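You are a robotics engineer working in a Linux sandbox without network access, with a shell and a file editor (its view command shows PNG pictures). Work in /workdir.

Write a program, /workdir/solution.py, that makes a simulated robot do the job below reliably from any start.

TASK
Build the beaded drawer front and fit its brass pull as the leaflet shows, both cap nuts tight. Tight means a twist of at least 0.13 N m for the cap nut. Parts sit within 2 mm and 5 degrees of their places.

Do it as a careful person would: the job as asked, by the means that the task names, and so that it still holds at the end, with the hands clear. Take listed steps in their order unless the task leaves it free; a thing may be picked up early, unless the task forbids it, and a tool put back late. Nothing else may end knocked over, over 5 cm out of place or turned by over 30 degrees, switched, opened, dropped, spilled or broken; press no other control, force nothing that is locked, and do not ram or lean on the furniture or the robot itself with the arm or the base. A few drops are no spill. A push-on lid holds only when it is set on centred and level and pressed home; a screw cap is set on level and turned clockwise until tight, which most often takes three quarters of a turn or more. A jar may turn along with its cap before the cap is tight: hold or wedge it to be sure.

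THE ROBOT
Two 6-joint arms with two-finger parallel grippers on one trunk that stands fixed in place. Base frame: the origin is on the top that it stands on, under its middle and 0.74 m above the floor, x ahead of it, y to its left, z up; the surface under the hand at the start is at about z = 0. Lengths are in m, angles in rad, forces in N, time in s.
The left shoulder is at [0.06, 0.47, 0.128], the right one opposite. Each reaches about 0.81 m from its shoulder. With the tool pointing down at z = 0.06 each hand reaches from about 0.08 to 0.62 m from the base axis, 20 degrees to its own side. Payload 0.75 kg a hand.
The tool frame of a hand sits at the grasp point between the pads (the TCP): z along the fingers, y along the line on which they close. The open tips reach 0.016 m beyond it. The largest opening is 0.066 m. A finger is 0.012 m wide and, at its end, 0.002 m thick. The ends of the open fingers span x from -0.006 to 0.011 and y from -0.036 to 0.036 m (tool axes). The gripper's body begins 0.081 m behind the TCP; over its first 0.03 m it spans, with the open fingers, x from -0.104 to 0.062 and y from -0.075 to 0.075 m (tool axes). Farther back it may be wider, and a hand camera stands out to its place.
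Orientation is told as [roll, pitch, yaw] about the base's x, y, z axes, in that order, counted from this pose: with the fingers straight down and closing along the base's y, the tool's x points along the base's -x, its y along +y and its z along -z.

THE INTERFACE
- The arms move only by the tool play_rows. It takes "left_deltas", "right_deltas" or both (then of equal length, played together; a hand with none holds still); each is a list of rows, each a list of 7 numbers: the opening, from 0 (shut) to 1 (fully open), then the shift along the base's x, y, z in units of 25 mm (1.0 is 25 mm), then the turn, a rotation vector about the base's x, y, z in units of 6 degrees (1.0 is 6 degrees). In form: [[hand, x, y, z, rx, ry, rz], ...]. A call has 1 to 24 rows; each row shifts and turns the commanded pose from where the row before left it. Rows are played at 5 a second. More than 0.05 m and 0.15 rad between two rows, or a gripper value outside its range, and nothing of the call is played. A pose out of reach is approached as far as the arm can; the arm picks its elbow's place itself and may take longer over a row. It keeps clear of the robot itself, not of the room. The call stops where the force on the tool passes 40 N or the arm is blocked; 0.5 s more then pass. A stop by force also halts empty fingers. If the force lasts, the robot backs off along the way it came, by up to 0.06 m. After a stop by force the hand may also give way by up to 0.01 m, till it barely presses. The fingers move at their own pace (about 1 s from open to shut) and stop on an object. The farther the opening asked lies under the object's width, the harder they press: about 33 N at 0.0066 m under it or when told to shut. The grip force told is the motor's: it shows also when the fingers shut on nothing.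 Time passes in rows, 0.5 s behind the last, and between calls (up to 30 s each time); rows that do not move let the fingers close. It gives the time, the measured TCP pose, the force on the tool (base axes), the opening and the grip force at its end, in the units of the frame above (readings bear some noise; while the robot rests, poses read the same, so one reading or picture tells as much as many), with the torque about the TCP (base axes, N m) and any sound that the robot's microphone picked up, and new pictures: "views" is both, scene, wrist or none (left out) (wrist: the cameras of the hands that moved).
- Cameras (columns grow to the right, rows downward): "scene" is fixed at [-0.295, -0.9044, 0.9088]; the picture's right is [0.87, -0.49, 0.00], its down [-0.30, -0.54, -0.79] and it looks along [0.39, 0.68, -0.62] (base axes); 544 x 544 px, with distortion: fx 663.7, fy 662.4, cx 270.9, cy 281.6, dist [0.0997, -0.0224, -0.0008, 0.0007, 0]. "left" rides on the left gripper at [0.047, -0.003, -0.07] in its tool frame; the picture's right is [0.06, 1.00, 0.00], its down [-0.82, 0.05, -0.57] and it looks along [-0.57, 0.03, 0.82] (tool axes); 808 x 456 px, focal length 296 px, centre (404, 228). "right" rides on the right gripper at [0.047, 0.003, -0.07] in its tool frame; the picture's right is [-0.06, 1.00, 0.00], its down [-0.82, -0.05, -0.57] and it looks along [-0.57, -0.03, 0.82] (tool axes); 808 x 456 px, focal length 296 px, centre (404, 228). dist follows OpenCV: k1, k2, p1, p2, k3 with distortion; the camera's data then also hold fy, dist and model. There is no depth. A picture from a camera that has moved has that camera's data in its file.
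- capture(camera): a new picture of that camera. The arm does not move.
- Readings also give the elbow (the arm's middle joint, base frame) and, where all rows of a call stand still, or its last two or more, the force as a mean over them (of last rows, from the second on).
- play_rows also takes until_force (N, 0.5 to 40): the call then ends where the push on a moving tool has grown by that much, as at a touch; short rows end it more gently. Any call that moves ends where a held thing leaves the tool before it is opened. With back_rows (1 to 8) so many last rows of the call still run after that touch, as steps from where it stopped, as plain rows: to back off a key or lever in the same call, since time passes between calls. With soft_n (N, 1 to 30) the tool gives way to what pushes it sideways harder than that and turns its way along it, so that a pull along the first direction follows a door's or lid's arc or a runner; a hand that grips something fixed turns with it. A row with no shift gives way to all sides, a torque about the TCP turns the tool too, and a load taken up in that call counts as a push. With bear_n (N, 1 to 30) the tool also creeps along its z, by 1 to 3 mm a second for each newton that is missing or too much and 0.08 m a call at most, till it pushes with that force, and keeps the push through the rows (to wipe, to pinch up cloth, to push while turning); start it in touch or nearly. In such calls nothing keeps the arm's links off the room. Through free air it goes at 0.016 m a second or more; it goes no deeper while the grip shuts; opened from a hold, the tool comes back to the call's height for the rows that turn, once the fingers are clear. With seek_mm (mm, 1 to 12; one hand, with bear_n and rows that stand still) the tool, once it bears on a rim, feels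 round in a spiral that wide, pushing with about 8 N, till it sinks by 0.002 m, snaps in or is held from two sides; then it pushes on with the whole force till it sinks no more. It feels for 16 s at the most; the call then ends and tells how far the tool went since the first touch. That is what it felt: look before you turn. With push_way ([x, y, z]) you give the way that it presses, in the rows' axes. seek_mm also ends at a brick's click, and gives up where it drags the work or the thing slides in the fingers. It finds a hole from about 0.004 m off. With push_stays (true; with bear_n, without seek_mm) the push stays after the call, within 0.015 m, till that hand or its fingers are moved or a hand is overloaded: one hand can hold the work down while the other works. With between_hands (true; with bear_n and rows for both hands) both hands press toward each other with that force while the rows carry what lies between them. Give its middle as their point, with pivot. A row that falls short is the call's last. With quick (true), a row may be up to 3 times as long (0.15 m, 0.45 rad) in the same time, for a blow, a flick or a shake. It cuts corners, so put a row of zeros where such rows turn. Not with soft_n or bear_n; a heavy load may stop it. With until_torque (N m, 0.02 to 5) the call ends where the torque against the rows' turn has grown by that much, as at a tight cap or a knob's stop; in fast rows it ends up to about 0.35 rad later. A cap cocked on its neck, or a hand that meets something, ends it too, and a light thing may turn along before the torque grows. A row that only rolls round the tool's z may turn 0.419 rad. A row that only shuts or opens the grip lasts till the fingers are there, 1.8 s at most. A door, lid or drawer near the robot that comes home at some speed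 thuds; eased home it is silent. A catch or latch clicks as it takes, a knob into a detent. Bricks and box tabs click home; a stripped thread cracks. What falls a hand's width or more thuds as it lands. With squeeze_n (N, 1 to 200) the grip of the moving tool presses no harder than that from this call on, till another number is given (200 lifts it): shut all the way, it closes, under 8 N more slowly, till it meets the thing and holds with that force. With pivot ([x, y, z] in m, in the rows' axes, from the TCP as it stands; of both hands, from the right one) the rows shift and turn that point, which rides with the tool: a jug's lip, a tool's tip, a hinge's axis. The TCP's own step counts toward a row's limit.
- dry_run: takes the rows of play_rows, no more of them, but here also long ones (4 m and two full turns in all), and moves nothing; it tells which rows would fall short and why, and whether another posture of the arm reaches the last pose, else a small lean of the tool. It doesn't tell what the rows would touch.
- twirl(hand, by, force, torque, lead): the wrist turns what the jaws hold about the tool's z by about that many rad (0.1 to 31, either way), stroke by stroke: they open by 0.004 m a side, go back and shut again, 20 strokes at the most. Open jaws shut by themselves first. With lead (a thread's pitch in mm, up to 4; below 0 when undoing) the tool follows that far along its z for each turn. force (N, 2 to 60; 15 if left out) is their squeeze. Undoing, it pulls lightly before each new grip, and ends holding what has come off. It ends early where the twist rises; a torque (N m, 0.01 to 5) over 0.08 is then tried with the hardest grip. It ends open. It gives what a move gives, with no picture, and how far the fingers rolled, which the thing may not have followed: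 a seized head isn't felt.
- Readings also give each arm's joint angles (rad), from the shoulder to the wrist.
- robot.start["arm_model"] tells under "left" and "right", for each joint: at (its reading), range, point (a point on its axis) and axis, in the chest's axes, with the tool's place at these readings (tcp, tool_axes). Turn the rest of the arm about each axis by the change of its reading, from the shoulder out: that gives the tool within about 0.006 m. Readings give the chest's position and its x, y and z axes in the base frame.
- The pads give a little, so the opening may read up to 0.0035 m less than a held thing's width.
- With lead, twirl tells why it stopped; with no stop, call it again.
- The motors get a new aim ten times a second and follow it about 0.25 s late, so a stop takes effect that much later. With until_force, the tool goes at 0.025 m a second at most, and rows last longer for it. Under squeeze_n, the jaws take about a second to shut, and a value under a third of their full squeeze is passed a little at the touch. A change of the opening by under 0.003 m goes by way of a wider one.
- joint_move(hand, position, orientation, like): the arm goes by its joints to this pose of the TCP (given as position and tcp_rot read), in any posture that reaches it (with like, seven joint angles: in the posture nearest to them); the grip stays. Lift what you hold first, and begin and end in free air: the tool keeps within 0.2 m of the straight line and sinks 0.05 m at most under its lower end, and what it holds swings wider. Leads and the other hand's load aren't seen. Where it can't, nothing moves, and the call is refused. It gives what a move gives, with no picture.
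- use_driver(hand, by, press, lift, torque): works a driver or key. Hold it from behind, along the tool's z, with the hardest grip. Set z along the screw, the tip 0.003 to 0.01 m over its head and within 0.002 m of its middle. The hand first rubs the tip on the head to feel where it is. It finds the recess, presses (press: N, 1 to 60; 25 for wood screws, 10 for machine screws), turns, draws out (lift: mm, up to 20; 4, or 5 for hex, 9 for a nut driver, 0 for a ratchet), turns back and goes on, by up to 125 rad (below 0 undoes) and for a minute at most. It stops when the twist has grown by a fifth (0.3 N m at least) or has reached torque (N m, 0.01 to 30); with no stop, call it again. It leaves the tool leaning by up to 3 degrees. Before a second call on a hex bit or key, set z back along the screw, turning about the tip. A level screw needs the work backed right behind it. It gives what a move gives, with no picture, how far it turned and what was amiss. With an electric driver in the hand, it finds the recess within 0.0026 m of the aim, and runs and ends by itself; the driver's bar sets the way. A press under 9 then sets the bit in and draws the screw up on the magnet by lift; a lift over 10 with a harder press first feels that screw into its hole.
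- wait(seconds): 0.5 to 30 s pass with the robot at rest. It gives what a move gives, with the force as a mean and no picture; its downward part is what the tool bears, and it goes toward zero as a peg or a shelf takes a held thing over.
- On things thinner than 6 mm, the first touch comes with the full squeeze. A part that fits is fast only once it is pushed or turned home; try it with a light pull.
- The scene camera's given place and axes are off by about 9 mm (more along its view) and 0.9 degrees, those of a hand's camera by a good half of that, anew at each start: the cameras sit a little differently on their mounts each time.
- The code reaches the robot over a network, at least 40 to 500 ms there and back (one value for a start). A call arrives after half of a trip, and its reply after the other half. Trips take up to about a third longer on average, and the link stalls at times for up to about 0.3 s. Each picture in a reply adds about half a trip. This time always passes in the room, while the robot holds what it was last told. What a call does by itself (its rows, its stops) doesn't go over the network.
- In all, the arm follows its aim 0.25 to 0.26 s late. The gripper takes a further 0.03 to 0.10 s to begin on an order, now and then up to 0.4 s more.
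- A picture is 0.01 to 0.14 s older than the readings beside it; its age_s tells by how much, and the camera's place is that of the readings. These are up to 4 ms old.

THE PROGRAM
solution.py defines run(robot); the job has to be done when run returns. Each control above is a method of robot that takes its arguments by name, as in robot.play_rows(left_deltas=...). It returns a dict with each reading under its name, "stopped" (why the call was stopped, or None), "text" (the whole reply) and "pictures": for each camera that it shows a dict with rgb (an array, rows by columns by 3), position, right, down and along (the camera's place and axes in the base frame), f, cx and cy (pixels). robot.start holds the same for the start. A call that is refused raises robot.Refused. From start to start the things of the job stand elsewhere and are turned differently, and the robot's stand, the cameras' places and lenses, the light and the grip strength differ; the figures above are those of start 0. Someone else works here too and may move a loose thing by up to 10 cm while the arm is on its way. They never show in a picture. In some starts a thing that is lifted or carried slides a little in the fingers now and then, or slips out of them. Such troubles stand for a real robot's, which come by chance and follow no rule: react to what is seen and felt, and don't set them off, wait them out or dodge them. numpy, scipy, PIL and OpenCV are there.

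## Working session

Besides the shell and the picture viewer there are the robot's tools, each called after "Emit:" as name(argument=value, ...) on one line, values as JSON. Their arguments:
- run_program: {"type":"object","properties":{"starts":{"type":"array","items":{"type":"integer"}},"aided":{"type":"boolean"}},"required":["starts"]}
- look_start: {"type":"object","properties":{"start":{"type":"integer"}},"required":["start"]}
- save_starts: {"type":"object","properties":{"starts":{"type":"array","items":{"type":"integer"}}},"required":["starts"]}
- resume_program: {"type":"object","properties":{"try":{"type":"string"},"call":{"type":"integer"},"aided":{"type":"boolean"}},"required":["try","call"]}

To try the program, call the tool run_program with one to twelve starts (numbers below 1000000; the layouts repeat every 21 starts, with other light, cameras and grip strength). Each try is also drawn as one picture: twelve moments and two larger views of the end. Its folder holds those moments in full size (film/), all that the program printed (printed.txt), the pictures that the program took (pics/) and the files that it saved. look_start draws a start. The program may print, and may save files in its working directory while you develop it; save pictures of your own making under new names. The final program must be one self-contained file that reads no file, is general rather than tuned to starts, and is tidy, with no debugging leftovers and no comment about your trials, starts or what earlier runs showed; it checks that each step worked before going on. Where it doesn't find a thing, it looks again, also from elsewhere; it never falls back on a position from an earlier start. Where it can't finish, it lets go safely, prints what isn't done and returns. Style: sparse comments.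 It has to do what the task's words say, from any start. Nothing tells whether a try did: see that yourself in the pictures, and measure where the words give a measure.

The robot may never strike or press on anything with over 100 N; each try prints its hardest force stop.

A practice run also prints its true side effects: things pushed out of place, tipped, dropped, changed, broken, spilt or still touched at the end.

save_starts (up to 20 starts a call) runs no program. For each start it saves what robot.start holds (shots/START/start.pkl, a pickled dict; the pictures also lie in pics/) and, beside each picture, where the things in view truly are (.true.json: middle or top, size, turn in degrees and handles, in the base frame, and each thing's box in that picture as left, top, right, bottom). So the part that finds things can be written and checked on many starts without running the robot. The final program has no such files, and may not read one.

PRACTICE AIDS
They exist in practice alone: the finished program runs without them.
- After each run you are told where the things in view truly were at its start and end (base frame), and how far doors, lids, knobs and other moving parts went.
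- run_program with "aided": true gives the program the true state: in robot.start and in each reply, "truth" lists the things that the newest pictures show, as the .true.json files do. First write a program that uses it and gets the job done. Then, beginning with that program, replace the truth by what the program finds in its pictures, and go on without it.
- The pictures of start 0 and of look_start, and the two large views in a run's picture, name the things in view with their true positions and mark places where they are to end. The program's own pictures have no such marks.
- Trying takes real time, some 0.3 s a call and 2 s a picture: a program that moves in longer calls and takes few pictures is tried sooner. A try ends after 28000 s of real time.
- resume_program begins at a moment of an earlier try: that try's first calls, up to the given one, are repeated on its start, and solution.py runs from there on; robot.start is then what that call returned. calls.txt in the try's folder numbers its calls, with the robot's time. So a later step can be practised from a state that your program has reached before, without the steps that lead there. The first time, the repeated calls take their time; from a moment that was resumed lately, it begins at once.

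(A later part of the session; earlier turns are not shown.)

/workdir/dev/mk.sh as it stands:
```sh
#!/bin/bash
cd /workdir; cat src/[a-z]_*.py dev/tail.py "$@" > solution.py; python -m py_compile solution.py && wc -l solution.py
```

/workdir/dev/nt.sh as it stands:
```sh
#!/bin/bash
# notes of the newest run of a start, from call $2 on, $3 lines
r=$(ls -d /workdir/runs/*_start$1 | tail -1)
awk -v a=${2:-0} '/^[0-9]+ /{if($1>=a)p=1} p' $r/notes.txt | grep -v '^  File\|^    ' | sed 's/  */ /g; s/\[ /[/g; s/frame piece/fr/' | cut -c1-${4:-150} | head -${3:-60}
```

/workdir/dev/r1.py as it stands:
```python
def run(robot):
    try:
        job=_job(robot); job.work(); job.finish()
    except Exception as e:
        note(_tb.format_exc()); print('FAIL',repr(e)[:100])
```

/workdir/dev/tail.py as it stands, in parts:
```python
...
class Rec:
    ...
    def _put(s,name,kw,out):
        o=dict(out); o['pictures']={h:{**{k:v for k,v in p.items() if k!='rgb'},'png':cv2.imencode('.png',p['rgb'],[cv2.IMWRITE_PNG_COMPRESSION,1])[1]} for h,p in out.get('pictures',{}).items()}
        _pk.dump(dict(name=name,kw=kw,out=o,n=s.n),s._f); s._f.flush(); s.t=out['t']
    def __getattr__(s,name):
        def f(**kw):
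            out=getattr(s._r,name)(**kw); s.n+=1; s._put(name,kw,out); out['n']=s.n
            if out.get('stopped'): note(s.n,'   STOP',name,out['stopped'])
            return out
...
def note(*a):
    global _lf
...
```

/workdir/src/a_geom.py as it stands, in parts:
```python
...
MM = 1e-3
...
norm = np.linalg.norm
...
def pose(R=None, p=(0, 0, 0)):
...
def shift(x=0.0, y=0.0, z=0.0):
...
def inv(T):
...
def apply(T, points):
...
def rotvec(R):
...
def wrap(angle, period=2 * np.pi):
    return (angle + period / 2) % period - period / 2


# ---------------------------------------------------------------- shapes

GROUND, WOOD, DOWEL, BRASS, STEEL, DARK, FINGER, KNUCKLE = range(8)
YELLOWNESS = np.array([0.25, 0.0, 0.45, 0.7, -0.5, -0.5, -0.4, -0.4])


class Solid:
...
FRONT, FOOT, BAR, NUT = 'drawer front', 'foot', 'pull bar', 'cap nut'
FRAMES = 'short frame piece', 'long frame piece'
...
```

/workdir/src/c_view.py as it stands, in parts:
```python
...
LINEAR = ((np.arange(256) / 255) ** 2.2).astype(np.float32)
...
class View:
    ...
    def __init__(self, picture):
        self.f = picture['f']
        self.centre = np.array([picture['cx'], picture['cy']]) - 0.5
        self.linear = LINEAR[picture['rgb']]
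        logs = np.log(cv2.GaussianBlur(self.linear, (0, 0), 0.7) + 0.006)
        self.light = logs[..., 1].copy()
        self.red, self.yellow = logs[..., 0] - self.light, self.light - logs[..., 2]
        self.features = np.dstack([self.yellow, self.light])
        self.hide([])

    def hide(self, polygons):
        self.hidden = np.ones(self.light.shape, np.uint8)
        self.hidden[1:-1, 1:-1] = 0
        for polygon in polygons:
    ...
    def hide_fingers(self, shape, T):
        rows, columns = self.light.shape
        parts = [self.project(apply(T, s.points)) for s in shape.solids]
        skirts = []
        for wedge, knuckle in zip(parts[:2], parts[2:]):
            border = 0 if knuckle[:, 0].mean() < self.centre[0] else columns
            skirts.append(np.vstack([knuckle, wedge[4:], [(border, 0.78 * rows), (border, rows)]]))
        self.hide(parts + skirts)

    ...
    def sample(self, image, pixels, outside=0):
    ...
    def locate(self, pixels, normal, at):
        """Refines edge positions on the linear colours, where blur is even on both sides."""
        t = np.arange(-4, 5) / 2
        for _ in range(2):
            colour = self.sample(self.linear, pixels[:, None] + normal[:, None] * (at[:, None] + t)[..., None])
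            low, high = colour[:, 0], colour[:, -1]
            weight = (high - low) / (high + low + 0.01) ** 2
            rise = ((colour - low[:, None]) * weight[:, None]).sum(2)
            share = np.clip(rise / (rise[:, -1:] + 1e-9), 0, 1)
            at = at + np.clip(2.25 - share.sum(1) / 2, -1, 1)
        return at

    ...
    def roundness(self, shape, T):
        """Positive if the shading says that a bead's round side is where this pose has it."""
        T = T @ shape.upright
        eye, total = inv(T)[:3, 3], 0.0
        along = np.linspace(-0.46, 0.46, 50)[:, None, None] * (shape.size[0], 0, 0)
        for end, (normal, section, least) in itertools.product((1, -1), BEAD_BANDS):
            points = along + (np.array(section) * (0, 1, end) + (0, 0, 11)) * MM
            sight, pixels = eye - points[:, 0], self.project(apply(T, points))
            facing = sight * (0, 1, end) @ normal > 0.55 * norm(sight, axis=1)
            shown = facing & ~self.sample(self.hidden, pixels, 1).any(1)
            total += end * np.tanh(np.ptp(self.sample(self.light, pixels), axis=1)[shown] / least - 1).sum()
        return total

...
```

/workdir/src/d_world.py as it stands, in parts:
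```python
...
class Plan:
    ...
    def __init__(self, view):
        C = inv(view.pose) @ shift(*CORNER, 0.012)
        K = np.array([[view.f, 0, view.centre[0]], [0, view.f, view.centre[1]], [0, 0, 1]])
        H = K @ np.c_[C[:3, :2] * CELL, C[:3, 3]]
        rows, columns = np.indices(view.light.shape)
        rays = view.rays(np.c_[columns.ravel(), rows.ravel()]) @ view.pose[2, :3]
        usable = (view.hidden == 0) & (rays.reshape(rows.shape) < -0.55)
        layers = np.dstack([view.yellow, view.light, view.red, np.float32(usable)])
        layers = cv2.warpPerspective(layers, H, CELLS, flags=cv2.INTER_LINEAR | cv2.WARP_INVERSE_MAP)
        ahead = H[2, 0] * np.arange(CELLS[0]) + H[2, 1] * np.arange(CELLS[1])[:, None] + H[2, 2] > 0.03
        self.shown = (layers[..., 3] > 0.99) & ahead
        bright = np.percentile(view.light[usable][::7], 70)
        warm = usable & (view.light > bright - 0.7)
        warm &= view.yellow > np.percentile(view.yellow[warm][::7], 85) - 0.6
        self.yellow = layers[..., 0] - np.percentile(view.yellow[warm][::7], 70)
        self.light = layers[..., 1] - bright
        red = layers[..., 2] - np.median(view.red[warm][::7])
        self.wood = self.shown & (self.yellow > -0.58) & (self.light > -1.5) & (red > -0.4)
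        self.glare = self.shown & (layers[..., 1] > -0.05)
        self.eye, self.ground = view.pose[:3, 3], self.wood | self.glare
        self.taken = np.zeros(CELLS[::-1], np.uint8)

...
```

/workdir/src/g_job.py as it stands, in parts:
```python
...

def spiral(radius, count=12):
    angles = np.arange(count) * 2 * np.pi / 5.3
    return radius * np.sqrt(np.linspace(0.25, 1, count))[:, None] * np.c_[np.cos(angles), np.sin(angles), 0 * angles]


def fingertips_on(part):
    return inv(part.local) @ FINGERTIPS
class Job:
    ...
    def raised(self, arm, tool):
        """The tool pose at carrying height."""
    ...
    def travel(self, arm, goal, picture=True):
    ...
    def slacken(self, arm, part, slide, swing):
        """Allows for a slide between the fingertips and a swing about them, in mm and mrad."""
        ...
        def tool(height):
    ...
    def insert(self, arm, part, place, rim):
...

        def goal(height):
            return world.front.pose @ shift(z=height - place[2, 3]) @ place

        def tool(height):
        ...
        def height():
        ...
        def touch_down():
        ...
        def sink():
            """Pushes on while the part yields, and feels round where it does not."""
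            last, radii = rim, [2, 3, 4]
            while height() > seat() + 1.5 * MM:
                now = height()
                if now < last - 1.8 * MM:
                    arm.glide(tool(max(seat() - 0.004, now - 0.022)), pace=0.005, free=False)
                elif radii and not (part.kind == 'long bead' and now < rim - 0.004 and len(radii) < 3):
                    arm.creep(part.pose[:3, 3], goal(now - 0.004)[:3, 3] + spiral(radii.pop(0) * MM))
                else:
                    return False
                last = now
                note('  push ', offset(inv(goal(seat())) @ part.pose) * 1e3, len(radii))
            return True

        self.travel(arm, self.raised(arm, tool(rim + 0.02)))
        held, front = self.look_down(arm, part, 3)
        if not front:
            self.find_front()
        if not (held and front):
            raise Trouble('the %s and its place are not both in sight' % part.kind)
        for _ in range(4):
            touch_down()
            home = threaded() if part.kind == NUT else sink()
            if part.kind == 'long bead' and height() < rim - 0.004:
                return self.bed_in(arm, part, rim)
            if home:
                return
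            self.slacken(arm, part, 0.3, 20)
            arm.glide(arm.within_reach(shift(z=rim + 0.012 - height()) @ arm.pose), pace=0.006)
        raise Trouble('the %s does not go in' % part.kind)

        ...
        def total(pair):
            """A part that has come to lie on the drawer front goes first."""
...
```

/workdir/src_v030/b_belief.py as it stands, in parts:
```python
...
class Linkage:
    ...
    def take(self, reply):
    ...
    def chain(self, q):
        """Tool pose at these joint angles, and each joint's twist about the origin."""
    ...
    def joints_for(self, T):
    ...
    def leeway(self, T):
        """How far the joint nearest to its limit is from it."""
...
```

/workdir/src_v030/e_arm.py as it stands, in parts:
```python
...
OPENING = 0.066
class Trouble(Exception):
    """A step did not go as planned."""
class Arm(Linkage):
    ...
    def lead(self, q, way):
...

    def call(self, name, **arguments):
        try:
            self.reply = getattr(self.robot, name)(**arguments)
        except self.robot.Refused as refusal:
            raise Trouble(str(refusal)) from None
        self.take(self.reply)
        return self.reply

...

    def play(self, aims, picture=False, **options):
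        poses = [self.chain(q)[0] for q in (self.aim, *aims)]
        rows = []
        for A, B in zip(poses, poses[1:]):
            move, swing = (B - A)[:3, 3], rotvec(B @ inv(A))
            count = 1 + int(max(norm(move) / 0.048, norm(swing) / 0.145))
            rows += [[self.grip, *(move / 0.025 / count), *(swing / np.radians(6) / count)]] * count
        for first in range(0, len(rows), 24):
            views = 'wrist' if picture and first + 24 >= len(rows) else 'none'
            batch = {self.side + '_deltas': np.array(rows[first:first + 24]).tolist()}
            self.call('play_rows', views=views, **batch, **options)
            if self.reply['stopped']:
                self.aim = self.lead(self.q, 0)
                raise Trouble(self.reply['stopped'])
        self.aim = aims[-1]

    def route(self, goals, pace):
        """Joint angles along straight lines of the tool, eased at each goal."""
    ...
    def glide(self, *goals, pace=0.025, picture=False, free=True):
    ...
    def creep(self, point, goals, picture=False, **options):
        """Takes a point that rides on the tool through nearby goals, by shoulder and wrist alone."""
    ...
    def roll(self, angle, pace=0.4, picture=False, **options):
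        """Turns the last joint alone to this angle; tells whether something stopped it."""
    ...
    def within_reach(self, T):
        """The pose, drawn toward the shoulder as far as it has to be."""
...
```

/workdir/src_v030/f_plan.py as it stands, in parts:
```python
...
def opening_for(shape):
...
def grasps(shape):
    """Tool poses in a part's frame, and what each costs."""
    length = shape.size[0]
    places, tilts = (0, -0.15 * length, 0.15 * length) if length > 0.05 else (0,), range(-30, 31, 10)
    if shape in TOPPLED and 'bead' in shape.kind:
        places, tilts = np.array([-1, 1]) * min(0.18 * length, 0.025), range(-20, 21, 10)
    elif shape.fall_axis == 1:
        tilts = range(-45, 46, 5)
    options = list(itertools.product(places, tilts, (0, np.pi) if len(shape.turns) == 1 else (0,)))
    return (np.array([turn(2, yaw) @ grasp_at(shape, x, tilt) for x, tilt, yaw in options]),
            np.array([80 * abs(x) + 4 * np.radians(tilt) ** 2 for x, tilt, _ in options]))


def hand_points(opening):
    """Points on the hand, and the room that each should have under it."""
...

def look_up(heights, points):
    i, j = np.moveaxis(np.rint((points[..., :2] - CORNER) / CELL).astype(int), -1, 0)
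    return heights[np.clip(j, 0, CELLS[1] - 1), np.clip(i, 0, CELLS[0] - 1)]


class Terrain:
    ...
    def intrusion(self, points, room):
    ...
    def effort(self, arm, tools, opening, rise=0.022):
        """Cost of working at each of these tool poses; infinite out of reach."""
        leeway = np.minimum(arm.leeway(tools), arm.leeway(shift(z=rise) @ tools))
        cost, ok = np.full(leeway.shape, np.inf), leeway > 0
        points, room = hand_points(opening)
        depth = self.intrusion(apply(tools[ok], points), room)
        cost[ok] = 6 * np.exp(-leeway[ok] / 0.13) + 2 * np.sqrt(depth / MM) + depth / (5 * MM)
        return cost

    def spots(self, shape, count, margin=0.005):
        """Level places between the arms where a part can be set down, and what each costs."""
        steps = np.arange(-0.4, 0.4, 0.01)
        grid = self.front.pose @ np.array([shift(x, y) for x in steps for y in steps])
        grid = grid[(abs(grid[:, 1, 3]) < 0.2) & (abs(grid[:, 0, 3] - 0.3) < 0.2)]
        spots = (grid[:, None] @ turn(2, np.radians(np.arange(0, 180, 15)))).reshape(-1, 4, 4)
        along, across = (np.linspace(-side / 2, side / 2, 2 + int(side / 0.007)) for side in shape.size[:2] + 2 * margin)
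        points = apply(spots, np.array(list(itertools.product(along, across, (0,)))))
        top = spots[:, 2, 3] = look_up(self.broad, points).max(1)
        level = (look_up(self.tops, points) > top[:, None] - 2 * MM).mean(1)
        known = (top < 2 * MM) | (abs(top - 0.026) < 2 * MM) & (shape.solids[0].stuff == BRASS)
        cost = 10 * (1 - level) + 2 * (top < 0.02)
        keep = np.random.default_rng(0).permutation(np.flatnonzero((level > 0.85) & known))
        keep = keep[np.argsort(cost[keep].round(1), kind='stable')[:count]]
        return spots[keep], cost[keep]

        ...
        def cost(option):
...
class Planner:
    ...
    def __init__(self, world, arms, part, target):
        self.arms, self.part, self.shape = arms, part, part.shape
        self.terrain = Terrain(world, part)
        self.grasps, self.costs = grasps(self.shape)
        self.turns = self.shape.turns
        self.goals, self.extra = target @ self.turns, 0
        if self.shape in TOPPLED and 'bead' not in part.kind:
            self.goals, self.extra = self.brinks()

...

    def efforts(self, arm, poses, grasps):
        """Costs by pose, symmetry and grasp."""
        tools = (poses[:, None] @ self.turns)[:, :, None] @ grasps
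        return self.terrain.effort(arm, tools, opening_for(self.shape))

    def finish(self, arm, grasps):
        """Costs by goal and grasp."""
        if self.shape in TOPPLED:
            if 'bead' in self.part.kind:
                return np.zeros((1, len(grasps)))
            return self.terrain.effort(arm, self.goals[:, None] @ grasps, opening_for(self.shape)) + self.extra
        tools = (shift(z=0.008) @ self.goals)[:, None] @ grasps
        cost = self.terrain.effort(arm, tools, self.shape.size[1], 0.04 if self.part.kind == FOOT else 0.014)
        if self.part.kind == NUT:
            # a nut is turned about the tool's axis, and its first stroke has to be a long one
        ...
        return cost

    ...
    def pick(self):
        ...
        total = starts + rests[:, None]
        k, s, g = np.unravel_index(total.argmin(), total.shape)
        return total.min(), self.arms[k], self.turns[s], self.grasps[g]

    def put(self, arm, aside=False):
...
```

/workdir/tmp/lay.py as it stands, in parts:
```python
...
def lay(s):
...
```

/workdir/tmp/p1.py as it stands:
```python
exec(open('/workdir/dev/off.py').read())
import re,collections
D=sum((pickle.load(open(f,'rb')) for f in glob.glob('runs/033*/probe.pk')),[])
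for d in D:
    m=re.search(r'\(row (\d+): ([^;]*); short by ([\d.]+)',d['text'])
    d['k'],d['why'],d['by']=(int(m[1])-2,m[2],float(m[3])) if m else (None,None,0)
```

```bash
cd /workdir && export OMP_NUM_THREADS=1; python tmp/p2.py; for k in 'short frame piece' 'long bead' foot; do echo $k; python tmp/q1.py "$k" | sed 's/  */ /g; s/\[ /[/g' | cut -c1-95; done
```

```text
[   0.4   36.4  -41.3   -6.6  -16.2  -57.5 -183.8  146.4   39.    65.8  224.2]
base [-14.9  -9.6  -3.4   0.2   4.4   9.7  29.2]
trunk [-34.9 -20.8  -6.8   1.    7.   24.2  41.5]
free [-17.   -7.9   0.    0.    0.    0.    0. ]
[ 35.1 -32.  151.1  67.1  67.8 300. ]
base [-21.4 -11.7  -4.5   0.1   6.   15.2  44.5]
trunk [-45.8 -30.1 -10.4   3.7  12.2  29.5  45.4]
free [-31.5  -8.7   0.    0.    0.    0.    0. ]
short frame piece
210 27 l 0 f0 [-0.3 0.4 -3. ] first [-0.3 0.4] last [-0. 0.6 -2.2] placed [-0. 0.2]
210 50 l 1 f0 [-0.8 0.7 0.1] first [-0.8 0.7] last [-0.9 0.9 2.9] placed [-0.2 0.6]
211 159 l 1 f0 [0.3 0.2 -1. ] first [0.3 0.2] last [-0.1 -0. 0.3] placed [-0.1 -0. ]
214 27 l 0 f0 [0.5 0.4 -3.2] first [0.5 0.4] last [0.7 0.7 0.8] placed [0.1 0.3]
214 63 r 1 f0 [0. -0.4 -0.8] first [0. -0.4] last [0.1 -0.4 0.2] placed [-0.4 -0.6]
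215 27 l 0 f0 [0.8 0.2 -4.2] first [0.8 0.2] last [1.1 -0.3 1.4] placed [0.6 -0. ]
215 70 r 31 f0 [0.8 1.7 1.1] first [0.2 0.3] last [0.3 0.1 -0.2] placed [0.3 -0.2]
217 27 l 0 f0 [-0. 0.3 -3.8] first [-0. 0.3] last [-0.2 -0.3 0.9] placed [-0.5 -0. ]
217 52 l 1 f0 [-1.6 2.4 1.6] first [-1.6 2.4] last [-0.8 0.9 0.5] placed [-0.1 0.6]
218 27 l 0 f0 [0.9 0. -2. ] first [0.9 0. ] last [0.2 0.2 0.7] placed [-0.1 -0. ]
218 48 l 1 f0 [0.4 0.2 -0.5] first [0.4 0.2] last [0.8 0.3 -0.4] placed [0.5 0.4]
219 27 l 0 f0 [-0.2 0.2 -3. ] first [-0.2 0.2] last [-0.5 0.2 4.8] placed [-0.6 0.1]
219 48 l 1 f0 [-0.5 1.7 0.7] first [-0.5 1.7] last [-0.9 0.4 -2.5] placed [-0.3 0.3]
221 27 l 0 f0 [-0.1 -0.2 -2. ] first [-0.1 -0.2] last [0. -0.3 3.5] placed [-0.3 -0.3]
221 47 l 31 f0 [-1. -1.2 1.7] first [0.1 -0.3] last [-0.5 -0.9 -1.5] placed [-0.7 -0.5]
222 27 l 1 f0 [-0. 0.4 -0.1] first [-0. 0.4] last [0.4 0.8 1.7] placed [-0. 0.5]
222 53 l 0 f0 [0. 0.2 -2.6] first [0. 0.2] last [-0.1 0. -0.2] placed [0.2 -0.1]
223 27 l 1 f0 [0.4 -0.4 -1.2] first [0.4 -0.4] last [0.5 -0.4 -3.4] placed [-1. -0.3]
223 49 l 0 f0 [-0.4 -0.1 -2.4] first [-0.4 -0.1] last [-0. 0.3 4.6] placed [0.1 0.2]
224 27 l 0 f0 [0.7 -0. -2.8] first [0.7 -0. ] last [0.9 0.2 -0.8] placed [0.4 -0.2]
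225 27 l 0 f0 [-1. 1.1 -4.2] first [-1. 1.1] last [-0.9 1.1 1.6] placed [0.2 0.1]
225 46 l 0 f0 [-0.2 -0.2 -4.3] first [-0.2 -0.2] last [-0.8 0.2 -0.8] placed [-0.2 -0.2]
227 27 l 0 f0 [0.9 0.9 -3.2] first [0.9 0.9] last [1. 0.9 -0.7] placed [-0.2 0.4]
227 48 l 0 f0 [0.5 -0.4 -6. ] first [0.5 -0.4] last [0.4 0.1 -0.8] placed [-0.2 0.4]
228 27 l 0 f0 [0.2 0.2 -2.2] first [0.2 0.2] last [0.5 0.4 -1.5] placed [0.2 0.1]
228 45 l 0 f0 [0.1 -0.7 -4.3] first [0.1 -0.7] last [0.4 -0.7 2.9] placed [-0.1 -0.2]
229 27 l 0 f0 [-1. -0.8 -2.1] first [-1. -0.8] last [-0.6 -1.2 -2.7] placed [-0.2 -0.8]
229 68 r 1 f0 [-0.4 -0.2 -1.6] first [-0.4 -0.2] last [0.7 0. -1.4] placed [1.1 -0.5]
232 27 l 2 f0 [2.3 0.4 2.4] first [2.3 0.4] last [1.3 0.1 -5. ] placed [0.6 0. ]
232 52 l 1 f0 [-0.6 -1. -0.9] first [-0.6 -1. ] last [0.2 -0.5 1.9] placed [0. -0.6]
long bead
210 150 r 1 f0 [0.7 0.3 -1. ] first [0.7 0.3] last [1.4 -0.4 -4.4] placed [-6.8 -0.4]
210 182 r 1 f0 [-0.9 0.4 0.1] first [-0.9 0.4] last [-1.6 1.6 1.5] placed [1.9 1.3]
214 141 r 1 f0 [0.3 0.4 -3.9] first [0.3 0.4] last [0.6 -0.4 -1.9] placed [-3.8 0.5]
214 171 r 1 f0 [1. -1.2 1.3] first [1. -1.2] last [-0.5 -1.1 2.3] placed [-4.6 -1.5]
215 174 r 1 f0 [0.1 -1.1 -0.7] first [0.1 -1.1] last [-0.8 -0.6 0.3] placed [-0.8 -0.4]
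215 200 r 0 f0 [2. 0.2 -3.8] first [2. 0.2] last [1.4 0.5 -3.4] placed [0.8 0.3]
217 131 r 1 f0 [2.3 -0.2 -0.5] first [2.3 -0.2] last [2.9 -0.9 -1.1] placed [-3.7 -1. ]
217 161 r 1 f0 [-0.6 -0.1 1.3] first [-0.6 -0.1] last [0.7 0.4 0.4] placed [6.5 -0.3]
217 195 l 1 f0 [1.3 0.5 -1.5] first [1.3 0.5] last [0.4 0. -2.9] placed [-1.6 1.2]
218 116 r 1 f0 [0.3 -0.2 -2.7] first [0.3 -0.2] last [-1.5 0.3 -3.1] placed [-1.3 0.7]
218 142 r 1 f0 [-0.3 0.4 -1.2] first [-0.3 0.4] last [-1. 0.9 -6.8] placed [2.7 1.3]
219 118 r 1 f0 [-2. -0.3 0.7] first [-2. -0.3] last [-2.3 -0.2 6.4] placed [-4. 0.4]
219 149 l 1 f0 [-0.5 -0. -1.6] first [-0.5 -0. ] last [0. 0.1 -3.8] placed [2.8 0.4]
219 175 r 1 f0 [-0.3 0.6 -1.7] first [-0.3 0.6] last [-0.7 0.7 -5.7] placed [-1.7 0.9]
221 140 r 0 f0 [-1.7 -0.2 -2.7] first [-1.7 -0.2] last [-1.9 -0.4 -4.7] placed [-4.4 0.2]
221 165 r 33 f0 [-1.5 -3.3 1.4] first [0.2 -2.2] last [-1.4 -0.4 1.5] placed [0.4 -0.8]
222 154 r 1 f0 [1.4 0.1 0.6] first [1.4 0.1] last [1.6 -0.2 -1.7] placed [-9.7 -0.1]
222 186 r 1 f0 [-1.4 0.1 0.1] first [-1.4 0.1] last [-2.2 1.4 -1.4] placed [1.4 1. ]
223 122 r 1 f0 [-0.9 -0.7 -0.4] first [-0.9 -0.7] last [-0.2 0. 1.4] placed [-2.3 -0.3]
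223 144 r 1 f0 [-0.7 -0.6 0.6] first [-0.7 -0.6] last [-1.3 0.2 1.2] placed [-1.1 -0.1]
225 115 r 1 f0 [-0.7 -0. 1.5] first [-0.7 -0. ] last [-1.8 0.2 0.7] placed [-4. -0.5]
225 168 l 1 f0 [0.4 -0.2 -1.6] first [0.4 -0.2] last [0.8 -0.4 -4.8] placed [-4.9 -0.7]
227 106 r 3 f0 [1.5 -0.1 -0.1] first [1.5 -0.1] last [1.2 -1. 4.2] placed [-3.6 0.2]
227 132 r 0 f0 [-0.3 0.3 -2.3] first [-0.3 0.3] last [0. 0.4 4.6] placed [-0.2 0.9]
228 133 r 1 f0 [-1.1 -0.5 -0.1] first [-1.1 -0.5] last [-2.9 -0.2 -3. ] placed [5.4 9.7]
228 180 l 1 f0 [0.5 -0.9 -2.2] first [0.5 -0.9] last [0.7 -1.5 -0.9] placed [-6. -0.5]
228 234 l 0 f0 [0.1 -0.6 -4.5] first [0.1 -0.6] last [0. 0.5 -1.7] placed [-2. -0.2]
229 133 r 0 f0 [0. -0.3 -4.8] first [0. -0.3] last [-0.8 0.2 -2.1] placed [-2.6 -0.3]
229 159 r 1 f0 [0.9 -0.6 -1.7] first [0.9 -0.6] last [-0.8 -0.4 0.7] placed [-1.9 -0.6]
232 404 r 1 f0 [0.6 0.3 -3.7] first [0.6 0.3] last [-0.6 -0.8 4.2] placed [-4.8 -0.6]
232 432 r 0 f0 [0.7 -0. -4.9] first [0.7 -0. ] last [0.7 -0.7 -1.5] placed [-5.1 -0.4]
foot
210 267 l 0 f0 [0.8 -0.9 -4.2] first [0.8 -0.9] last [0.7 -0.1 -2.4] placed [0.9 0.1]
210 286 r 1 f0 [-0.2 -0.6 -1.9] first [-0.2 -0.6] last [-0.1 -0.2 -5.5] placed [-0.3 -0.4]
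214 242 r 0 f0 [-0. -1.4 -2.5] first [-0. -1.4] last [0.4 -0.5 -4.9] placed [0.8 0.4]
214 269 r 1 f0 [1.1 -0.7 -0.2] first [1.1 -0.7] last [1. 0.5 6. ] placed [-0.2 0.4]
215 291 r 0 f0 [0.9 -0.9 -2. ] first [0.9 -0.9] last [1.7 -0.7 -3.7] placed [1. -0.4]
215 311 r 2 f0 [-1.5 1.7 -0.1] first [-1.5 1.7] last [0.9 1.1 -4.9] placed [0.9 0.7]
217 283 l 0 f0 [1.2 -1. -2.9] first [1.2 -1. ] last [1.6 -0.1 -0.8] placed [0.9 0.3]
217 301 l 1 f0 [-0.7 0.9 -1.2] first [-0.7 0.9] last [-0.5 0.8 2.3] placed [-0.3 0.1]
218 233 l 0 f0 [-0.5 0.7 -2.4] first [-0.5 0.7] last [0.6 0.4 1. ] placed [0.1 0.3]
218 278 r 0 f0 [0.5 0.9 -3.9] first [0.5 0.9] last [1.2 0.3 1.9] placed [0.8 0.6]
219 444 l 0 f0 [1. 0.1 -2.3] first [1. 0.1] last [2. -0.5 -0.9] placed [0.7 0. ]
219 492 l 0 f0 [0.7 -1.3 -1.9] first [0.7 -1.3] last [1.4 0.8 -0.6] placed [0.5 0.4]
221 246 r 0 f0 [0.1 0. -3.3] first [0.1 0. ] last [0.6 0.2 -0.8] placed [0.3 0. ]
221 263 r 1 f0 [0.1 0.3 -1.6] first [0.1 0.3] last [1. 0.1 3.4] placed [0.5 -0.1]
222 275 l 1 f0 [1. -1.5 -1.1] first [1. -1.5] last [1.7 0.1 -2.6] placed [1.1 0. ]
222 296 l 0 f0 [1.2 0.4 -2.2] first [1.2 0.4] last [0.7 0.2 -1.5] placed [2.5 0.3]
223 201 l 0 f0 [1.2 0.4 -1.8] first [1.2 0.4] last [0.9 -0.1 1.6] placed [0.9 -0.1]
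223 224 r 1 f0 [1.2 -1.1 0.1] first [1.2 -1.1] last [0.6 -0.9 -0.6] placed [-0.1 -0.6]
225 247 l 0 f0 [0.2 -0.1 -2.5] first [0.2 -0.1] last [0.2 -0.2 0.7] placed [-0.4 -0. ]
225 270 r 1 f0 [-0.6 0.2 2. ] first [-0.6 0.2] last [0.3 0.7 0.5] placed [1.2 -0.3]
227 204 r 1 f0 [1.7 -0.8 1.8] first [1.7 -0.8] last [0.7 -0.5 2. ] placed [-0.3 -0.5]
227 227 r 1 f0 [-0.5 0.8 -0.9] first [-0.5 0.8] last [-1.1 0.7 2.3] placed [-0.1 0.7]
228 306 l 3 f0 [-0.4 0.7 -1.7] first [-0.4 0.7] last [1.2 0.4 -4.3] placed [1. -0.1]
228 332 r 1 f0 [-0.4 0.6 -1. ] first [-0.4 0.6] last [-0.8 0. 1.3] placed [-0.2 0.3]
229 255 r 2 f0 [-1.4 -1.4 -1.2] first [-1.4 -1.4] last [0.1 0.2 2.8] placed [0.5 0.5]
229 276 r 0 f0 [-0.2 -0.3 -2.9] first [-0.2 -0.3] last [-0.1 -0.8 -7.8] placed [-0. -0.6]
232 501 r 2 f0 [-0.7 0.2 -1.5] first [-0.7 0.2] last [0.3 0.2 -0. ] placed [0.9 0.3]
232 526 r 1 f0 [-0.8 0.6 -1.5] first [-0.8 0.6] last [-0.3 0.1 6.5] placed [-0. 0.5]
```

```bash
cd /workdir && cat tmp/lay.py | head -20; python - <<'E'
import sys,numpy as np
sys.path.insert(0,'tmp')
from lay import lay
for k in range(21):
    o=[]
    for x in lay(k):
        c=np.array(x['centre'])
        d=np.hypot(c[0]-.06,abs(c[1])-.47); t=np.hypot(*c[:2])
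        if x['name'] in('short frame piece','long frame piece','long bead','short bead','pull foot','foot','pull bar','cap nut') and (d<.21 or t<.2): o.append('%s sh%.0f tr%.0f'%(x['name'][:8],d*1e3,t*1e3))
    print(k,o)
E
```

```text
import json,pickle,sys
ab={'drawer front':'DF','short frame piece':'SF','long frame piece':'LF','long bead':'LB','short bead':'SB','pull foot':'ft','pull bar':'bar','cap nut':'nut','drawer front leaflet':'leaf','bead board':'BB'}
def lay(s):
    T={}
    import glob
    for f in glob.glob(f'shots/{s}/pics/000_*.true.json')+glob.glob(f'shots/{s+21}/pics/000_*.true.json'):
        for t in json.load(open(f))['things']:
            if 'centre' in t and 'yaw' in t: T[(t['name'],tuple(round(v,2) for v in t['centre']))]=t
    return [T[k] for k in sorted(T)]
if __name__=='__main__':
  for s in map(int,sys.argv[1:]):
    print(s,' '.join(f"{ab.get(t['name'],t['name'])}({t['centre'][0]*1e3:.0f},{t['centre'][1]*1e3:.0f},{t['centre'][2]*1e3:.0f};{t['yaw']:.0f})" for t in lay(s)))
0 []
1 ['cap nut sh184 tr511']
2 ['short fr sh173 tr511']
3 ['pull foo sh401 tr186', 'short fr sh209 tr485']
4 ['cap nut sh193 tr483', 'short fr sh201 tr305']
5 ['cap nut sh208 tr458', 'short fr sh187 tr310']
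6 ['cap nut sh185 tr519', 'cap nut sh197 tr466', 'pull foo sh389 tr193', 'pull foo sh463 tr176']
7 ['short fr sh191 tr480']
8 []
9 ['pull foo sh364 tr143', 'short fr sh188 tr509']
10 []
11 ['pull foo sh390 tr160', 'short fr sh196 tr323']
12 ['pull foo sh392 tr138']
13 ['pull foo sh394 tr175']
14 ['short fr sh163 tr468']
15 ['pull foo sh382 tr140', 'short fr sh179 tr505']
16 ['pull foo sh460 tr186']
17 ['pull foo sh295 tr193']
18 ['short fr sh197 tr513']
19 ['cap nut sh204 tr515', 'pull foo sh165 tr400', 'short fr sh186 tr335']
20 ['cap nut sh204 tr515', 'pull foo sh159 tr409']
```

```bash
cd /workdir && python - <<'E'
import re
def sub(f,a,b,n=1):
    s=open(f).read(); assert s.count(a)>=1,(f,a); assert n==0 or s.count(a)==n,(f,a,s.count(a)); open(f,'w').write(s.replace(a,b))
c='src/c_view.py'
sub(c,"""        self.linear = LINEAR[picture['rgb']]
        logs = np.log(cv2.GaussianBlur(self.linear, (0, 0), 0.7) + 0.006)
        self.light = logs[..., 1].copy()
        self.red, self.yellow = logs[..., 0] - self.light, self.light - logs[..., 2]
        self.features = np.dstack([self.yellow, self.light])
        self.hide([])

    def hide(self, polygons):
        self.hidden = np.ones(self.light.shape, np.uint8)
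""","""        self.rgb = np.ascontiguousarray(picture['rgb'], np.uint8)
        self.features = np.dstack(self.channels()[:2])
        self.hide([])

    def channels(self):
        \"\"\"Yellowness, lightness and redness.\"\"\"
        red, green, blue = cv2.split(np.log(cv2.GaussianBlur(cv2.LUT(self.rgb, LINEAR), (0, 0), 0.7) + 0.006))
        return green - blue, green, red - green

    def lightness(self, pixels):
        return self.sample(self.features, pixels)[..., 1]

    def hide(self, polygons):
        self.hidden = np.ones(self.rgb.shape[:2], np.uint8)
""")
sub(c,"rows, columns = self.light.shape","rows, columns = self.hidden.shape")
sub(c,"""        t = np.arange(-4, 5) / 2
        for _ in range(2):
            colour = self.sample(self.linear, pixels""","""        t, linear = np.arange(-4, 5) / 2, cv2.LUT(self.rgb, LINEAR)
        for _ in range(2):
            colour = self.sample(linear, pixels""")
sub(c,"self.sample(self.light, ","self.lightness(",0)
d='src/d_world.py'
sub(d,"""        rows, columns = np.indices(view.light.shape)
""","""        yellow, light, red = view.channels()
        rows, columns = np.indices(light.shape)
""")
sub(d,"np.dstack([view.yellow, view.light, view.red, np.float32(usable)])","np.dstack([yellow, light, red, np.float32(usable)])")
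sub(d,"""        bright = np.percentile(view.light[usable][::7], 70)
        warm = usable & (view.light > bright - 0.7)
        warm &= view.yellow > np.percentile(view.yellow[warm][::7], 85) - 0.6
        self.yellow = layers[..., 0] - np.percentile(view.yellow[warm][::7], 70)
        self.light = layers[..., 1] - bright
        red = layers[..., 2] - np.median(view.red[warm][::7])
""","""        bright = np.percentile(light[usable][::7], 70)
        warm = usable & (light > bright - 0.7)
        warm &= yellow > np.percentile(yellow[warm][::7], 85) - 0.6
        self.yellow = layers[..., 0] - np.percentile(yellow[warm][::7], 70)
        self.light = layers[..., 1] - bright
        red = layers[..., 2] - np.median(red[warm][::7])
""")
e='src/e_arm.py'
sub(e,"""        for first in range(0, len(rows), 24):
            views""","""        short = False
        for first in range(0, len(rows), 24):
            views""")
sub(e,"""            batch = {self.side + '_deltas': np.array(rows[first:first + 24]).tolist()}
            self.call('play_rows', views=views, **batch, **options)
            if self.reply['stopped']:
                self.aim = self.lead(self.q, 0)
                raise Trouble(self.reply['stopped'])
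        self.aim = aims[-1]
""","""            batch = {self.side + '_deltas': np.array(rows[first:first + 24]).tolist()}
            self.call('play_rows', views=views, **batch, **options)
            short |= 'as far as the arm can' in self.reply['text']
            if self.reply['stopped']:
                self.aim = self.lead(self.q, 0)
                raise Trouble(self.reply['stopped'])
        self.aim = self.lead(self.q, 0) if short else aims[-1]
""")
sub(e,"""    def play(self, aims, picture=False, **options):
        poses = [self.chain(q)[0] for q in (self.aim, *aims)]
        rows = []
        for A, B in zip(poses, poses[1:]):
            move, swing = (B - A)[:3, 3], rotvec(B @ inv(A))
            count = 1 + int(max(norm(move) / 0.048, norm(swing) / 0.145))
            rows += [[self.grip, *(move / 0.025 / count), *(swing / np.radians(6) / count)]] * count
        short = False
""","""    def steps_to(self, aims):
        \"\"\"The shift and the turn from each aim to the next, in the rows' units.\"\"\"
        poses = [self.chain(q)[0] for q in (self.aim, *aims)]
        return [np.r_[(B - A)[:3, 3] / 0.025, rotvec(B @ inv(A)) / np.radians(6)] for A, B in zip(poses, poses[1:])]

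    def crowding(self, tools):
        \"\"\"Roughly how far the fingers are from the arm's own base and from the trunk.\"\"\"
        points = apply(tools, np.array([(0, 36, -41), (0, -36, -41), (-7, 0, -16)]) * MM)
        above = np.maximum(0, points[..., 2] - 0.039)
        base = np.hypot(norm(points[..., :2] - self.shoulder[:2], axis=-1), above) - 0.147
        return np.minimum(base, norm(points[..., :2], axis=-1) - 0.085).min(-1)

    def can_reach(self, tool):
        \"\"\"Asks whether the robot lets the hand come this near to its body, with a little to spare.\"\"\"
        if self.crowding(tool) > 0.04:
            return True
        nearer = min((shift(x, y) @ tool for x, y, _ in spiral(6 * MM)[6:]), key=self.crowding)
        goal = self.lead(self.joints_for(nearer), 0)
        above = self.joints_for(self.within_reach(shift(z=0.12) @ tool))
        rows = [[self.grip, *step] for step in self.steps_to([*np.linspace(self.aim, above, 6)[1:], goal])]
        return 'fall short' not in self.robot.dry_run(**{self.side + '_deltas': np.array(rows).tolist()})['text']

    def play(self, aims, picture=False, **options):
        rows, short = [], False
        for step in self.steps_to(aims):
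            count = 1 + int(max(norm(step[:3]) / 1.92, norm(step[3:]) / 1.385))
            rows += [[self.grip, *step / count]] * count
""")
f='src/f_plan.py'
sub(f,"""        points, room = hand_points(opening)
        depth = self.intrusion(apply(tools[ok], points), room)
        cost[ok] = 6 * np.exp(-leeway[ok] / 0.13) + 2 * np.sqrt(depth / MM) + depth / (5 * MM)
        return cost
""","""        points, room = hand_points(opening)
        depth = in_batches(lambda some: self.intrusion(apply(some, points), room), tools[ok])
        cost[ok] = 6 * np.exp(-leeway[ok] / 0.13) + 2 * np.sqrt(depth / MM) + depth / (5 * MM)
        cost[ok] += 3 * np.exp(-np.maximum(arm.crowding(tools[ok]), -0.03) / 0.01)
        return cost
""")
sub(f,"""        points = apply(spots, np.array(list(itertools.product(along, across, (0,)))))
        top = spots[:, 2, 3] = look_up(self.broad, points).max(1)
        level = (look_up(self.tops, points) > top[:, None] - 2 * MM).mean(1)
""","""
        def footing(some):
            points = apply(some, np.array(list(itertools.product(along, across, (0,)))))
            top = look_up(self.broad, points).max(1)
            return np.c_[top, (look_up(self.tops, points) > top[:, None] - 2 * MM).mean(1)]
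        top, level = in_batches(footing, spots).T
        spots[:, 2, 3] = top
""")
sub(f,"""def look_up(heights, points):""","""def in_batches(function, items):
    return np.concatenate([function(some) for some in np.array_split(items, 1 + len(items) // 1500)])


def look_up(heights, points):""")
sub(f,"""        tools = (poses[:, None] @ self.turns)[:, :, None] @ grasps
        return self.terrain.effort(arm, tools, opening_for(self.shape))
""","""        def cost(some):
            return self.terrain.effort(arm, (some[:, None] @ self.turns)[:, :, None] @ grasps, opening_for(self.shape))
        return in_batches(cost, poses, 300)
""")
sub(f,"""def in_batches(function, items):
    return np.concatenate([function(some) for some in np.array_split(items, 1 + len(items) // 1500)])
""","""def in_batches(function, items, size=1500):
    return np.concatenate([function(some) for some in np.array_split(items, 1 + len(items) // size)])
""")
sub(f,"""        k, s, g = np.unravel_index(total.argmin(), total.shape)
        return total.min(), self.arms[k], self.turns[s], self.grasps[g]
""","""        for k, s, g in zip(*np.unravel_index(np.argsort(total, axis=None)[:40], total.shape)):
            if np.isinf(total[k, s, g]) or self.arms[k].can_reach(self.part.pose @ self.turns[s] @ self.grasps[g]):
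                return total[k, s, g], self.arms[k], self.turns[s], self.grasps[g]
        return np.inf, None, None, None
""")
sub(f,"""    places, tilts = (0, -0.15 * length, 0.15 * length) if length > 0.05 else (0,), range(-30, 31, 10)
""","""    places, tilts = length * np.array([0, -0.15, 0.15, -0.3, 0.3]), range(-30, 31, 10)
    places = places[:5 if shape.kind in FRAMES else 3 if length > 0.05 else 1]
""")
g='src/g_job.py'
sub(g,'''def spiral(radius, count=12):
    angles = np.arange(count) * 2 * np.pi / 5.3
    return radius * np.sqrt(np.linspace(0.25, 1, count))[:, None] * np.c_[np.cos(angles), np.sin(angles), 0 * angles]


''','')
sub('src/a_geom.py','''    return (angle + period / 2) % period - period / 2
''','''    return (angle + period / 2) % period - period / 2


def spiral(radius, weave=1):
    """Twelve points ever farther round the origin; with a weave, they sweep along x more often than along y."""
    angles = np.arange(12) * 2 * np.pi / 5.3
    radii = radius * np.sqrt(np.linspace(0.25, 1, 12))
    return radii[:, None] * np.c_[np.cos(angles), np.sin(angles / weave), 0 * angles]
''')
sub(g,"""        def goal(height):
            return world.front.pose @ shift(z=height - place[2, 3]) @ place
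""","""        def goal(height):
            return world.front.pose @ shift(z=height - place[2, 3]) @ place @ shift(*aside)
""")
sub(g,"""            last, radii = rim, [2, 3, 4]
""","""            last, paths = rim, [spiral(2 * MM), spiral(2.5 * MM, 2.3), spiral(4 * MM)]
""")
sub(g,"""                elif radii and not (part.kind == 'long bead' and now < rim - 0.004 and len(radii) < 3):
                    arm.creep(part.pose[:3, 3], goal(now - 0.004)[:3, 3] + spiral(radii.pop(0) * MM))
""","""                elif paths and not (part.kind == 'long bead' and now < rim - 0.004 and len(paths) < 3):
                    arm.creep(part.pose[:3, 3], apply(goal(now - 0.004), paths.pop(0)))
""")
sub(g,"* 1e3, len(radii))","* 1e3, len(paths))")
sub(g,"""        self.travel(arm, self.raised(arm, tool(rim + 0.02)))
        held, front""","""        # the camera sees a held part from behind, which makes a square far end seem a little too far
        aside = ahead = np.array([0 if part.kind == NUT or 'bead' in part.kind else 0.6 * MM, 0, 0])
        self.travel(arm, self.raised(arm, tool(rim + 0.02)))
        held, front""")
sub(g,"""        for _ in range(4):
            touch_down()
""","""        for other in np.roll(spiral(1.5 * MM), 4 - 4 * self.attempts, axis=0)[:4]:
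            touch_down()
""")
sub(g,"""            self.slacken(arm, part, 0.3, 20)
            arm.glide(arm.within_reach(shift(z=rim + 0.012""","""            aside = ahead + other * (0.7, 1, 0)
            self.slacken(arm, part, 0.3, 20)
            arm.glide(arm.within_reach(shift(z=rim + 0.012""")
E
grep -n "view.light\|view.yellow\|view.red\|\.linear\|self.light\b" src/*.py; export OMP_NUM_THREADS=1; python tmp/mem.py
```

```text
src/d_world.py:46:        self.light = layers[..., 1] - bright
src/d_world.py:48:        self.wood = self.shown & (self.yellow > -0.58) & (self.light > -1.5) & (red > -0.4)
src/d_world.py:71:        dark = [self.light < -d for d in (0.9, 1.4, 1.9)] + [self.yellow < -d for d in (0.5, 0.65)]
import peak 83 now 84 cpu 0.7
loaded peak 110 now 110 cpu 1.0
views peak 164 now 161 cpu 3.4
calibrated peak 190 now 165 cpu 10.2
views peak 204 now 205 cpu 10.6
calibrated peak 230 now 204 cpu 17.9
discover peak 243 now 203 cpu 52.8
[('drawer ', [322.6, 14.6]), ('long be', [430.5, -301.5]), ('long be', [470.8, -300.6]), ('long fr', [392.9, 293.9]), ('long fr', [463.6, 293.4]), ('short f', [323.4, 293.6]), ('short f', [139.4, 289.5]), ('pull ba', [334.2, -303.8]), ('short b', [392.1, -242.5]), ('short b', [392.2, -362.6]), ('cap nut', [267.5, -329.7]), ('foot', [362.3, -396.5]), ('cap nut', [267.3, -390.4]), ('foot', [133.5, -89.4])]
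short frame piece -2.77 peak 243 now 204 cpu 54.4
long frame piece -2.42 peak 243 now 204 cpu 55.8
long bead -3.32 peak 243 now 204 cpu 57.5
short bead -4.75 peak 243 now 204 cpu 59.1
foot -4.71 peak 243 now 204 cpu 59.8
pull bar -4.20 peak 243 now 204 cpu 61.4
cap nut -4.69 peak 243 now 204 cpu 61.8
toppled 1.96 peak 291 now 203 cpu 63.7
```

```bash
cd /workdir && cat > tmp/sub.py <<'E'
def sub(f,a,b,n=1):
    import glob
    f=glob.glob('/workdir/src/%s_*.py'%f)[0] if len(f)==1 else f
    s=open(f).read(); assert s.count(a)>=1,(f,a); assert n==0 or s.count(a)==n,(f,a,s.count(a)); open(f,'w').write(s.replace(a,b))
E
python - <<'E'
exec(open('/workdir/tmp/sub.py').read())
sub('e',"def can_reach(self, tool):","def can_reach(self, tool, opening):")
sub('e',"""        rows = [[self.grip, *step] for step in self.steps_to([*np.linspace(self.aim, above, 6)[1:], goal])]
        return 'fall short' not in self.robot.dry_run(**{self.side + '_deltas': np.array(rows).tolist()})['text']
""","""        steps = self.steps_to([*np.linspace(self.aim, above, 6)[1:], goal])
        rows = np.insert(steps, 0, min(1, opening / OPENING), axis=1).tolist()
        return '%d (row' % len(rows) not in self.ask('dry_run', **{self.side + '_deltas': rows})['text']
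""")
sub('e',"""    def call(self, name, **arguments):
        try:
            self.reply = getattr(self.robot, name)(**arguments)
        except self.robot.Refused as refusal:
            raise Trouble(str(refusal)) from None
        self.take(self.reply)
""","""    def ask(self, name, **arguments):
        try:
            return getattr(self.robot, name)(**arguments)
        except self.robot.Refused as refusal:
            raise Trouble(str(refusal)) from None

    def call(self, name, **arguments):
        self.reply = self.ask(name, **arguments)
        self.take(self.reply)
""")
sub('f',"""            if np.isinf(total[k, s, g]) or self.arms[k].can_reach(self.part.pose @ self.turns[s] @ self.grasps[g]):
                return""","""            tool = self.part.pose @ self.turns[s] @ self.grasps[g]
            if np.isfinite(total[k, s, g]) and self.arms[k].can_reach(tool, self.opening):
                return""")
sub('f',"        self.turns = self.shape.turns\n","        self.turns, self.opening = self.shape.turns, opening_for(self.shape)\n")
sub('f',"""        def cost(some):
            return self.terrain.effort(arm, (some[:, None] @ self.turns)[:, :, None] @ grasps, opening_for(self.shape))
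        return in_batches(cost, poses, 300)
""","""        return self.gripping(arm, poses[:, None] @ self.turns, grasps)
""")
sub('f',"""    def efforts(self, arm, poses, grasps):""","""    def gripping(self, arm, poses, grasps):
        return in_batches(lambda some: self.terrain.effort(arm, some[..., None, :, :] @ grasps, self.opening), poses, 300)

    def efforts(self, arm, poses, grasps):""")
sub('f',"self.terrain.effort(arm, self.goals[:, None] @ grasps, opening_for(self.shape)) + self.extra","self.gripping(arm, self.goals, grasps) + self.extra")
sub('dev/tail.py',"s._f.flush(); s.t=out['t']","s._f.flush(); s.t=out.get('t',getattr(s,'t',0))")
sub('dev/tail.py',"""            if out.get('stopped'): note""","""            if name=='dry_run' or 'as far as' in out['text']: note(s.n,'   GUARD',name,[l for l in out['text'].split('\\n') if 'row' in l][0][:110])
            if out.get('stopped'): note""")
E
export OMP_NUM_THREADS=1; python tmp/mem.py | tail -9; dev/nt.sh 219 360 75 130
```

```text
[('drawer ', [322.6, 14.6]), ('long be', [430.5, -301.5]), ('long be', [470.8, -300.6]), ('long fr', [392.9, 293.9]), ('long fr', [463.6, 293.4]), ('short f', [323.4, 293.6]), ('short f', [139.4, 289.5]), ('pull ba', [334.2, -303.8]), ('short b', [392.1, -242.5]), ('short b', [392.2, -362.6]), ('cap nut', [267.5, -329.7]), ('foot', [362.3, -396.5]), ('cap nut', [267.3, -390.4]), ('foot', [133.5, -89.4])]
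short frame piece -2.77 peak 244 now 222 cpu 56.9
long frame piece -2.42 peak 244 now 222 cpu 58.4
long bead -3.32 peak 244 now 222 cpu 60.4
short bead -4.75 peak 244 now 222 cpu 62.1
foot -4.71 peak 244 now 222 cpu 62.8
pull bar -4.20 peak 244 now 222 cpu 64.5
cap nut -4.69 peak 244 now 222 cpu 64.8
toppled 1.96 peak 244 now 222 cpu 66.3
363 t 969 cpu 104 -----
363 pick short bead right cost 0.6 [392. -96.3 4.5] tilt -10 x 0 
 grasp [-1.4 0. 0.3 0.9 -2.8 0. ]
370 put True [333. 38.7 12. ] w 7.8
 look 0.84 0.98 [5.8 0. 13.9]
 look 0.84 0.93 [6.4 -0. 13.2]
 look 0.87 0.92 [7. -0. 12.5]
 hover [-0.8 0. -1.3 -2.6 -0.4 2.5] sd [1.3 0.4 1.9 13.3 18.5 2.2]
 first [-1.2 0.4 -0.5 -5.5 -1.7 1.1]
 push [-2.6 -0.4 5.8 -9.3 -3. 1.9] 2
 push [-3.3 -0.7 5.4 -13. 4.6 -0.4] 2
 push [-3.6 -0.5 5.6 -11.7 0.7 -2.7] 1
 push [-5. -0.1 4.4 -12.6 -1.4 -5.6] 0
 look 0.58 0.76 [6.8 -0. 12.5]
 look 0.59 0.78 [6.5 -0. 12.6]
 hover [-0.3 -0.5 -1.6 -3. -1.1 -0.3] sd [1.1 0.3 1.7 14.2 23.4 2.7]
 first [-0.3 -0.3 -1.2 -4.1 0.7 2.2]
 push [-2.1 -0.6 7.3 -2.7 7.7 3.9] 2
 push [-2.6 -0.7 4.7 -9.2 14. 1.5] 2
 push [-2.2 -0.9 4.8 -7.1 11.1 -0. ] 2
 push [-3.8 -0.6 5. -7.5 16. -1.9] 1
 push [-5.3 -0.7 4.1 -11.5 16.7 -5.1] 0
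 look 0.72 0.65 [6.7 -0.1 12.1]
 look 0.53 0.77 [6.7 -0.1 12.1]
 hover [-0. -0. 1.3 -0.4 2.5 2. ] sd [1.2 0.3 1.7 15. 29.1 3.9]
 first [0. 0.7 -3.8 5.8 -1.2 2. ]
 push [-1.5 -0.3 4.6 -3.3 10.8 -3. ] 3
 push [-2.1 -0.5 4.7 -5.4 12.6 -3.5] 2
 push [-4. -0.4 4.6 -5.6 15.6 -3.5] 1
 push [-5.5 -0.9 4.2 -8.5 15.4 -4.9] 0
 look 0.77 0.74 [6.7 0. 11.4]
 look 0.61 0.81 [6. -0.1 10.9]
 hover [0.4 -1. 1.6 -3.4 0.5 0.4] sd [0.9 0.4 1.6 15.7 26.1 2.7]
 first [-0.1 -0.8 -0.1 -2.7 2.3 -0.6]
 push [-2. -0.3 6.4 -0.1 7.4 -2.2] 2
 push [-3.3 -0.6 3.8 -3.6 13.9 -3.2] 2
 push [-3.5 -0.7 3.9 -7.6 15.6 -2. ] 2
 push [-3.8 -0.6 3.9 -6.5 13.7 -6.4] 1
 push [-5.6 -0.8 3.1 -6.6 15.6 -9.4] 0
420 TROUBLE the short bead does not go in 
428 t 1136 cpu 109 -----
428 put True [333. 38.7 12. ] w 7.8
 look 0.68 0.98 [4.4 -0.1 10.7]
 look 0.64 0.85 [4.5 -0.1 10.9]
 look 0.75 0.84 [4.8 -0.1 10.8]
 hover [0. -0.1 1.3 0.9 2.5 -2.4] sd [1.1 0.4 2.3 16.5 30.3 2.7]
 first [-0.6 -0.6 -0.1 4.8 1.7 -0.7]
 push [-3.3 -0.5 6.1 6.9 12.7 3.5] 2
 push [-3.4 0.9 2.2 14.8 8.2 -0.2] 1
 push [-3.4 0.3 0. -1. 14.6 -3.3] 1
 placed True [-0.7 -0.2 6.5 -3.8 48.2 -4.4] 0.4 8.5
 placed True [-0.5 0.7 4.8 -11.6 29.4 -6.9] 1.3 6.0
 placed True [1.4 0.5 -1.7 0.2 20.4 1.2] 0.5 2.5
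444 t 1172 cpu 111 -----
444 pick foot left cost 0.5 [96.7 -109.3 -0.6] tilt 10 x 0 
 grasp [1.3 -0. 0.3 -1.2 6.9 0.4]
455 put True [332.5 95.7 26.1] w 14.8
 look 1.00 0.93 [-0.1 -0.1 8.3]
 look 0.90 0.89 [-0.1 -0.1 8.2]
 look 1.00 0.84 [-0.1 -0.1 8.3]
 hover [0.3 0.3 -0. -0.7 -1.5 0.3] sd [0.4 0.2 0.4 6.5 6.1 8.4]
 first [1. 0.1 -2.3 7.2 0.4 -0.8]
 push [1.9 0.4 14.6 -0.9 -7.6 -0.6] 3
 push [2. -0.5 -0.9 -9.1 -11.4 -0.9] 3
 placed True [0.7 0. -1.2 16.7 -20.2 4. ] 0.3 1.5
466 t 1235 cpu 113 -----
 surveyed [('foot', [206.0, -48.0])]
492 pick foot left cost 0.3 [205.8 -48.2 0.4] tilt 0 x 0 
 grasp [-0.1 -0. 0.1 -1.2 0.5 0. ]
501 put True [332.3 191.7 26.2] w 15.0
 look 0.99 0.81 [-0.1 -0.1 8.1]
 look 0.99 0.80 [-0.2 -0.1 8.3]
 look 0.99 0.80 [-0.2 -0.1 8.3]
 hover [0.1 1. 0.7 -0.4 -1.6 1.2] sd [0.4 0.2 0.5 6.8 6.7 7.7]
 first [0.7 -1.3 -1.9 -1.3 4.2 2.5]
```

```bash
cd /workdir && python - <<'E'
exec(open('/workdir/tmp/sub.py').read())
sub('g',"""            if home:
                return
""","""            if home or part.kind == 'short bead' and height() < rim - 0.006:
                return
""")
E
dev/mk.sh dev/r1.py
```

```text
2193 solution.py
```

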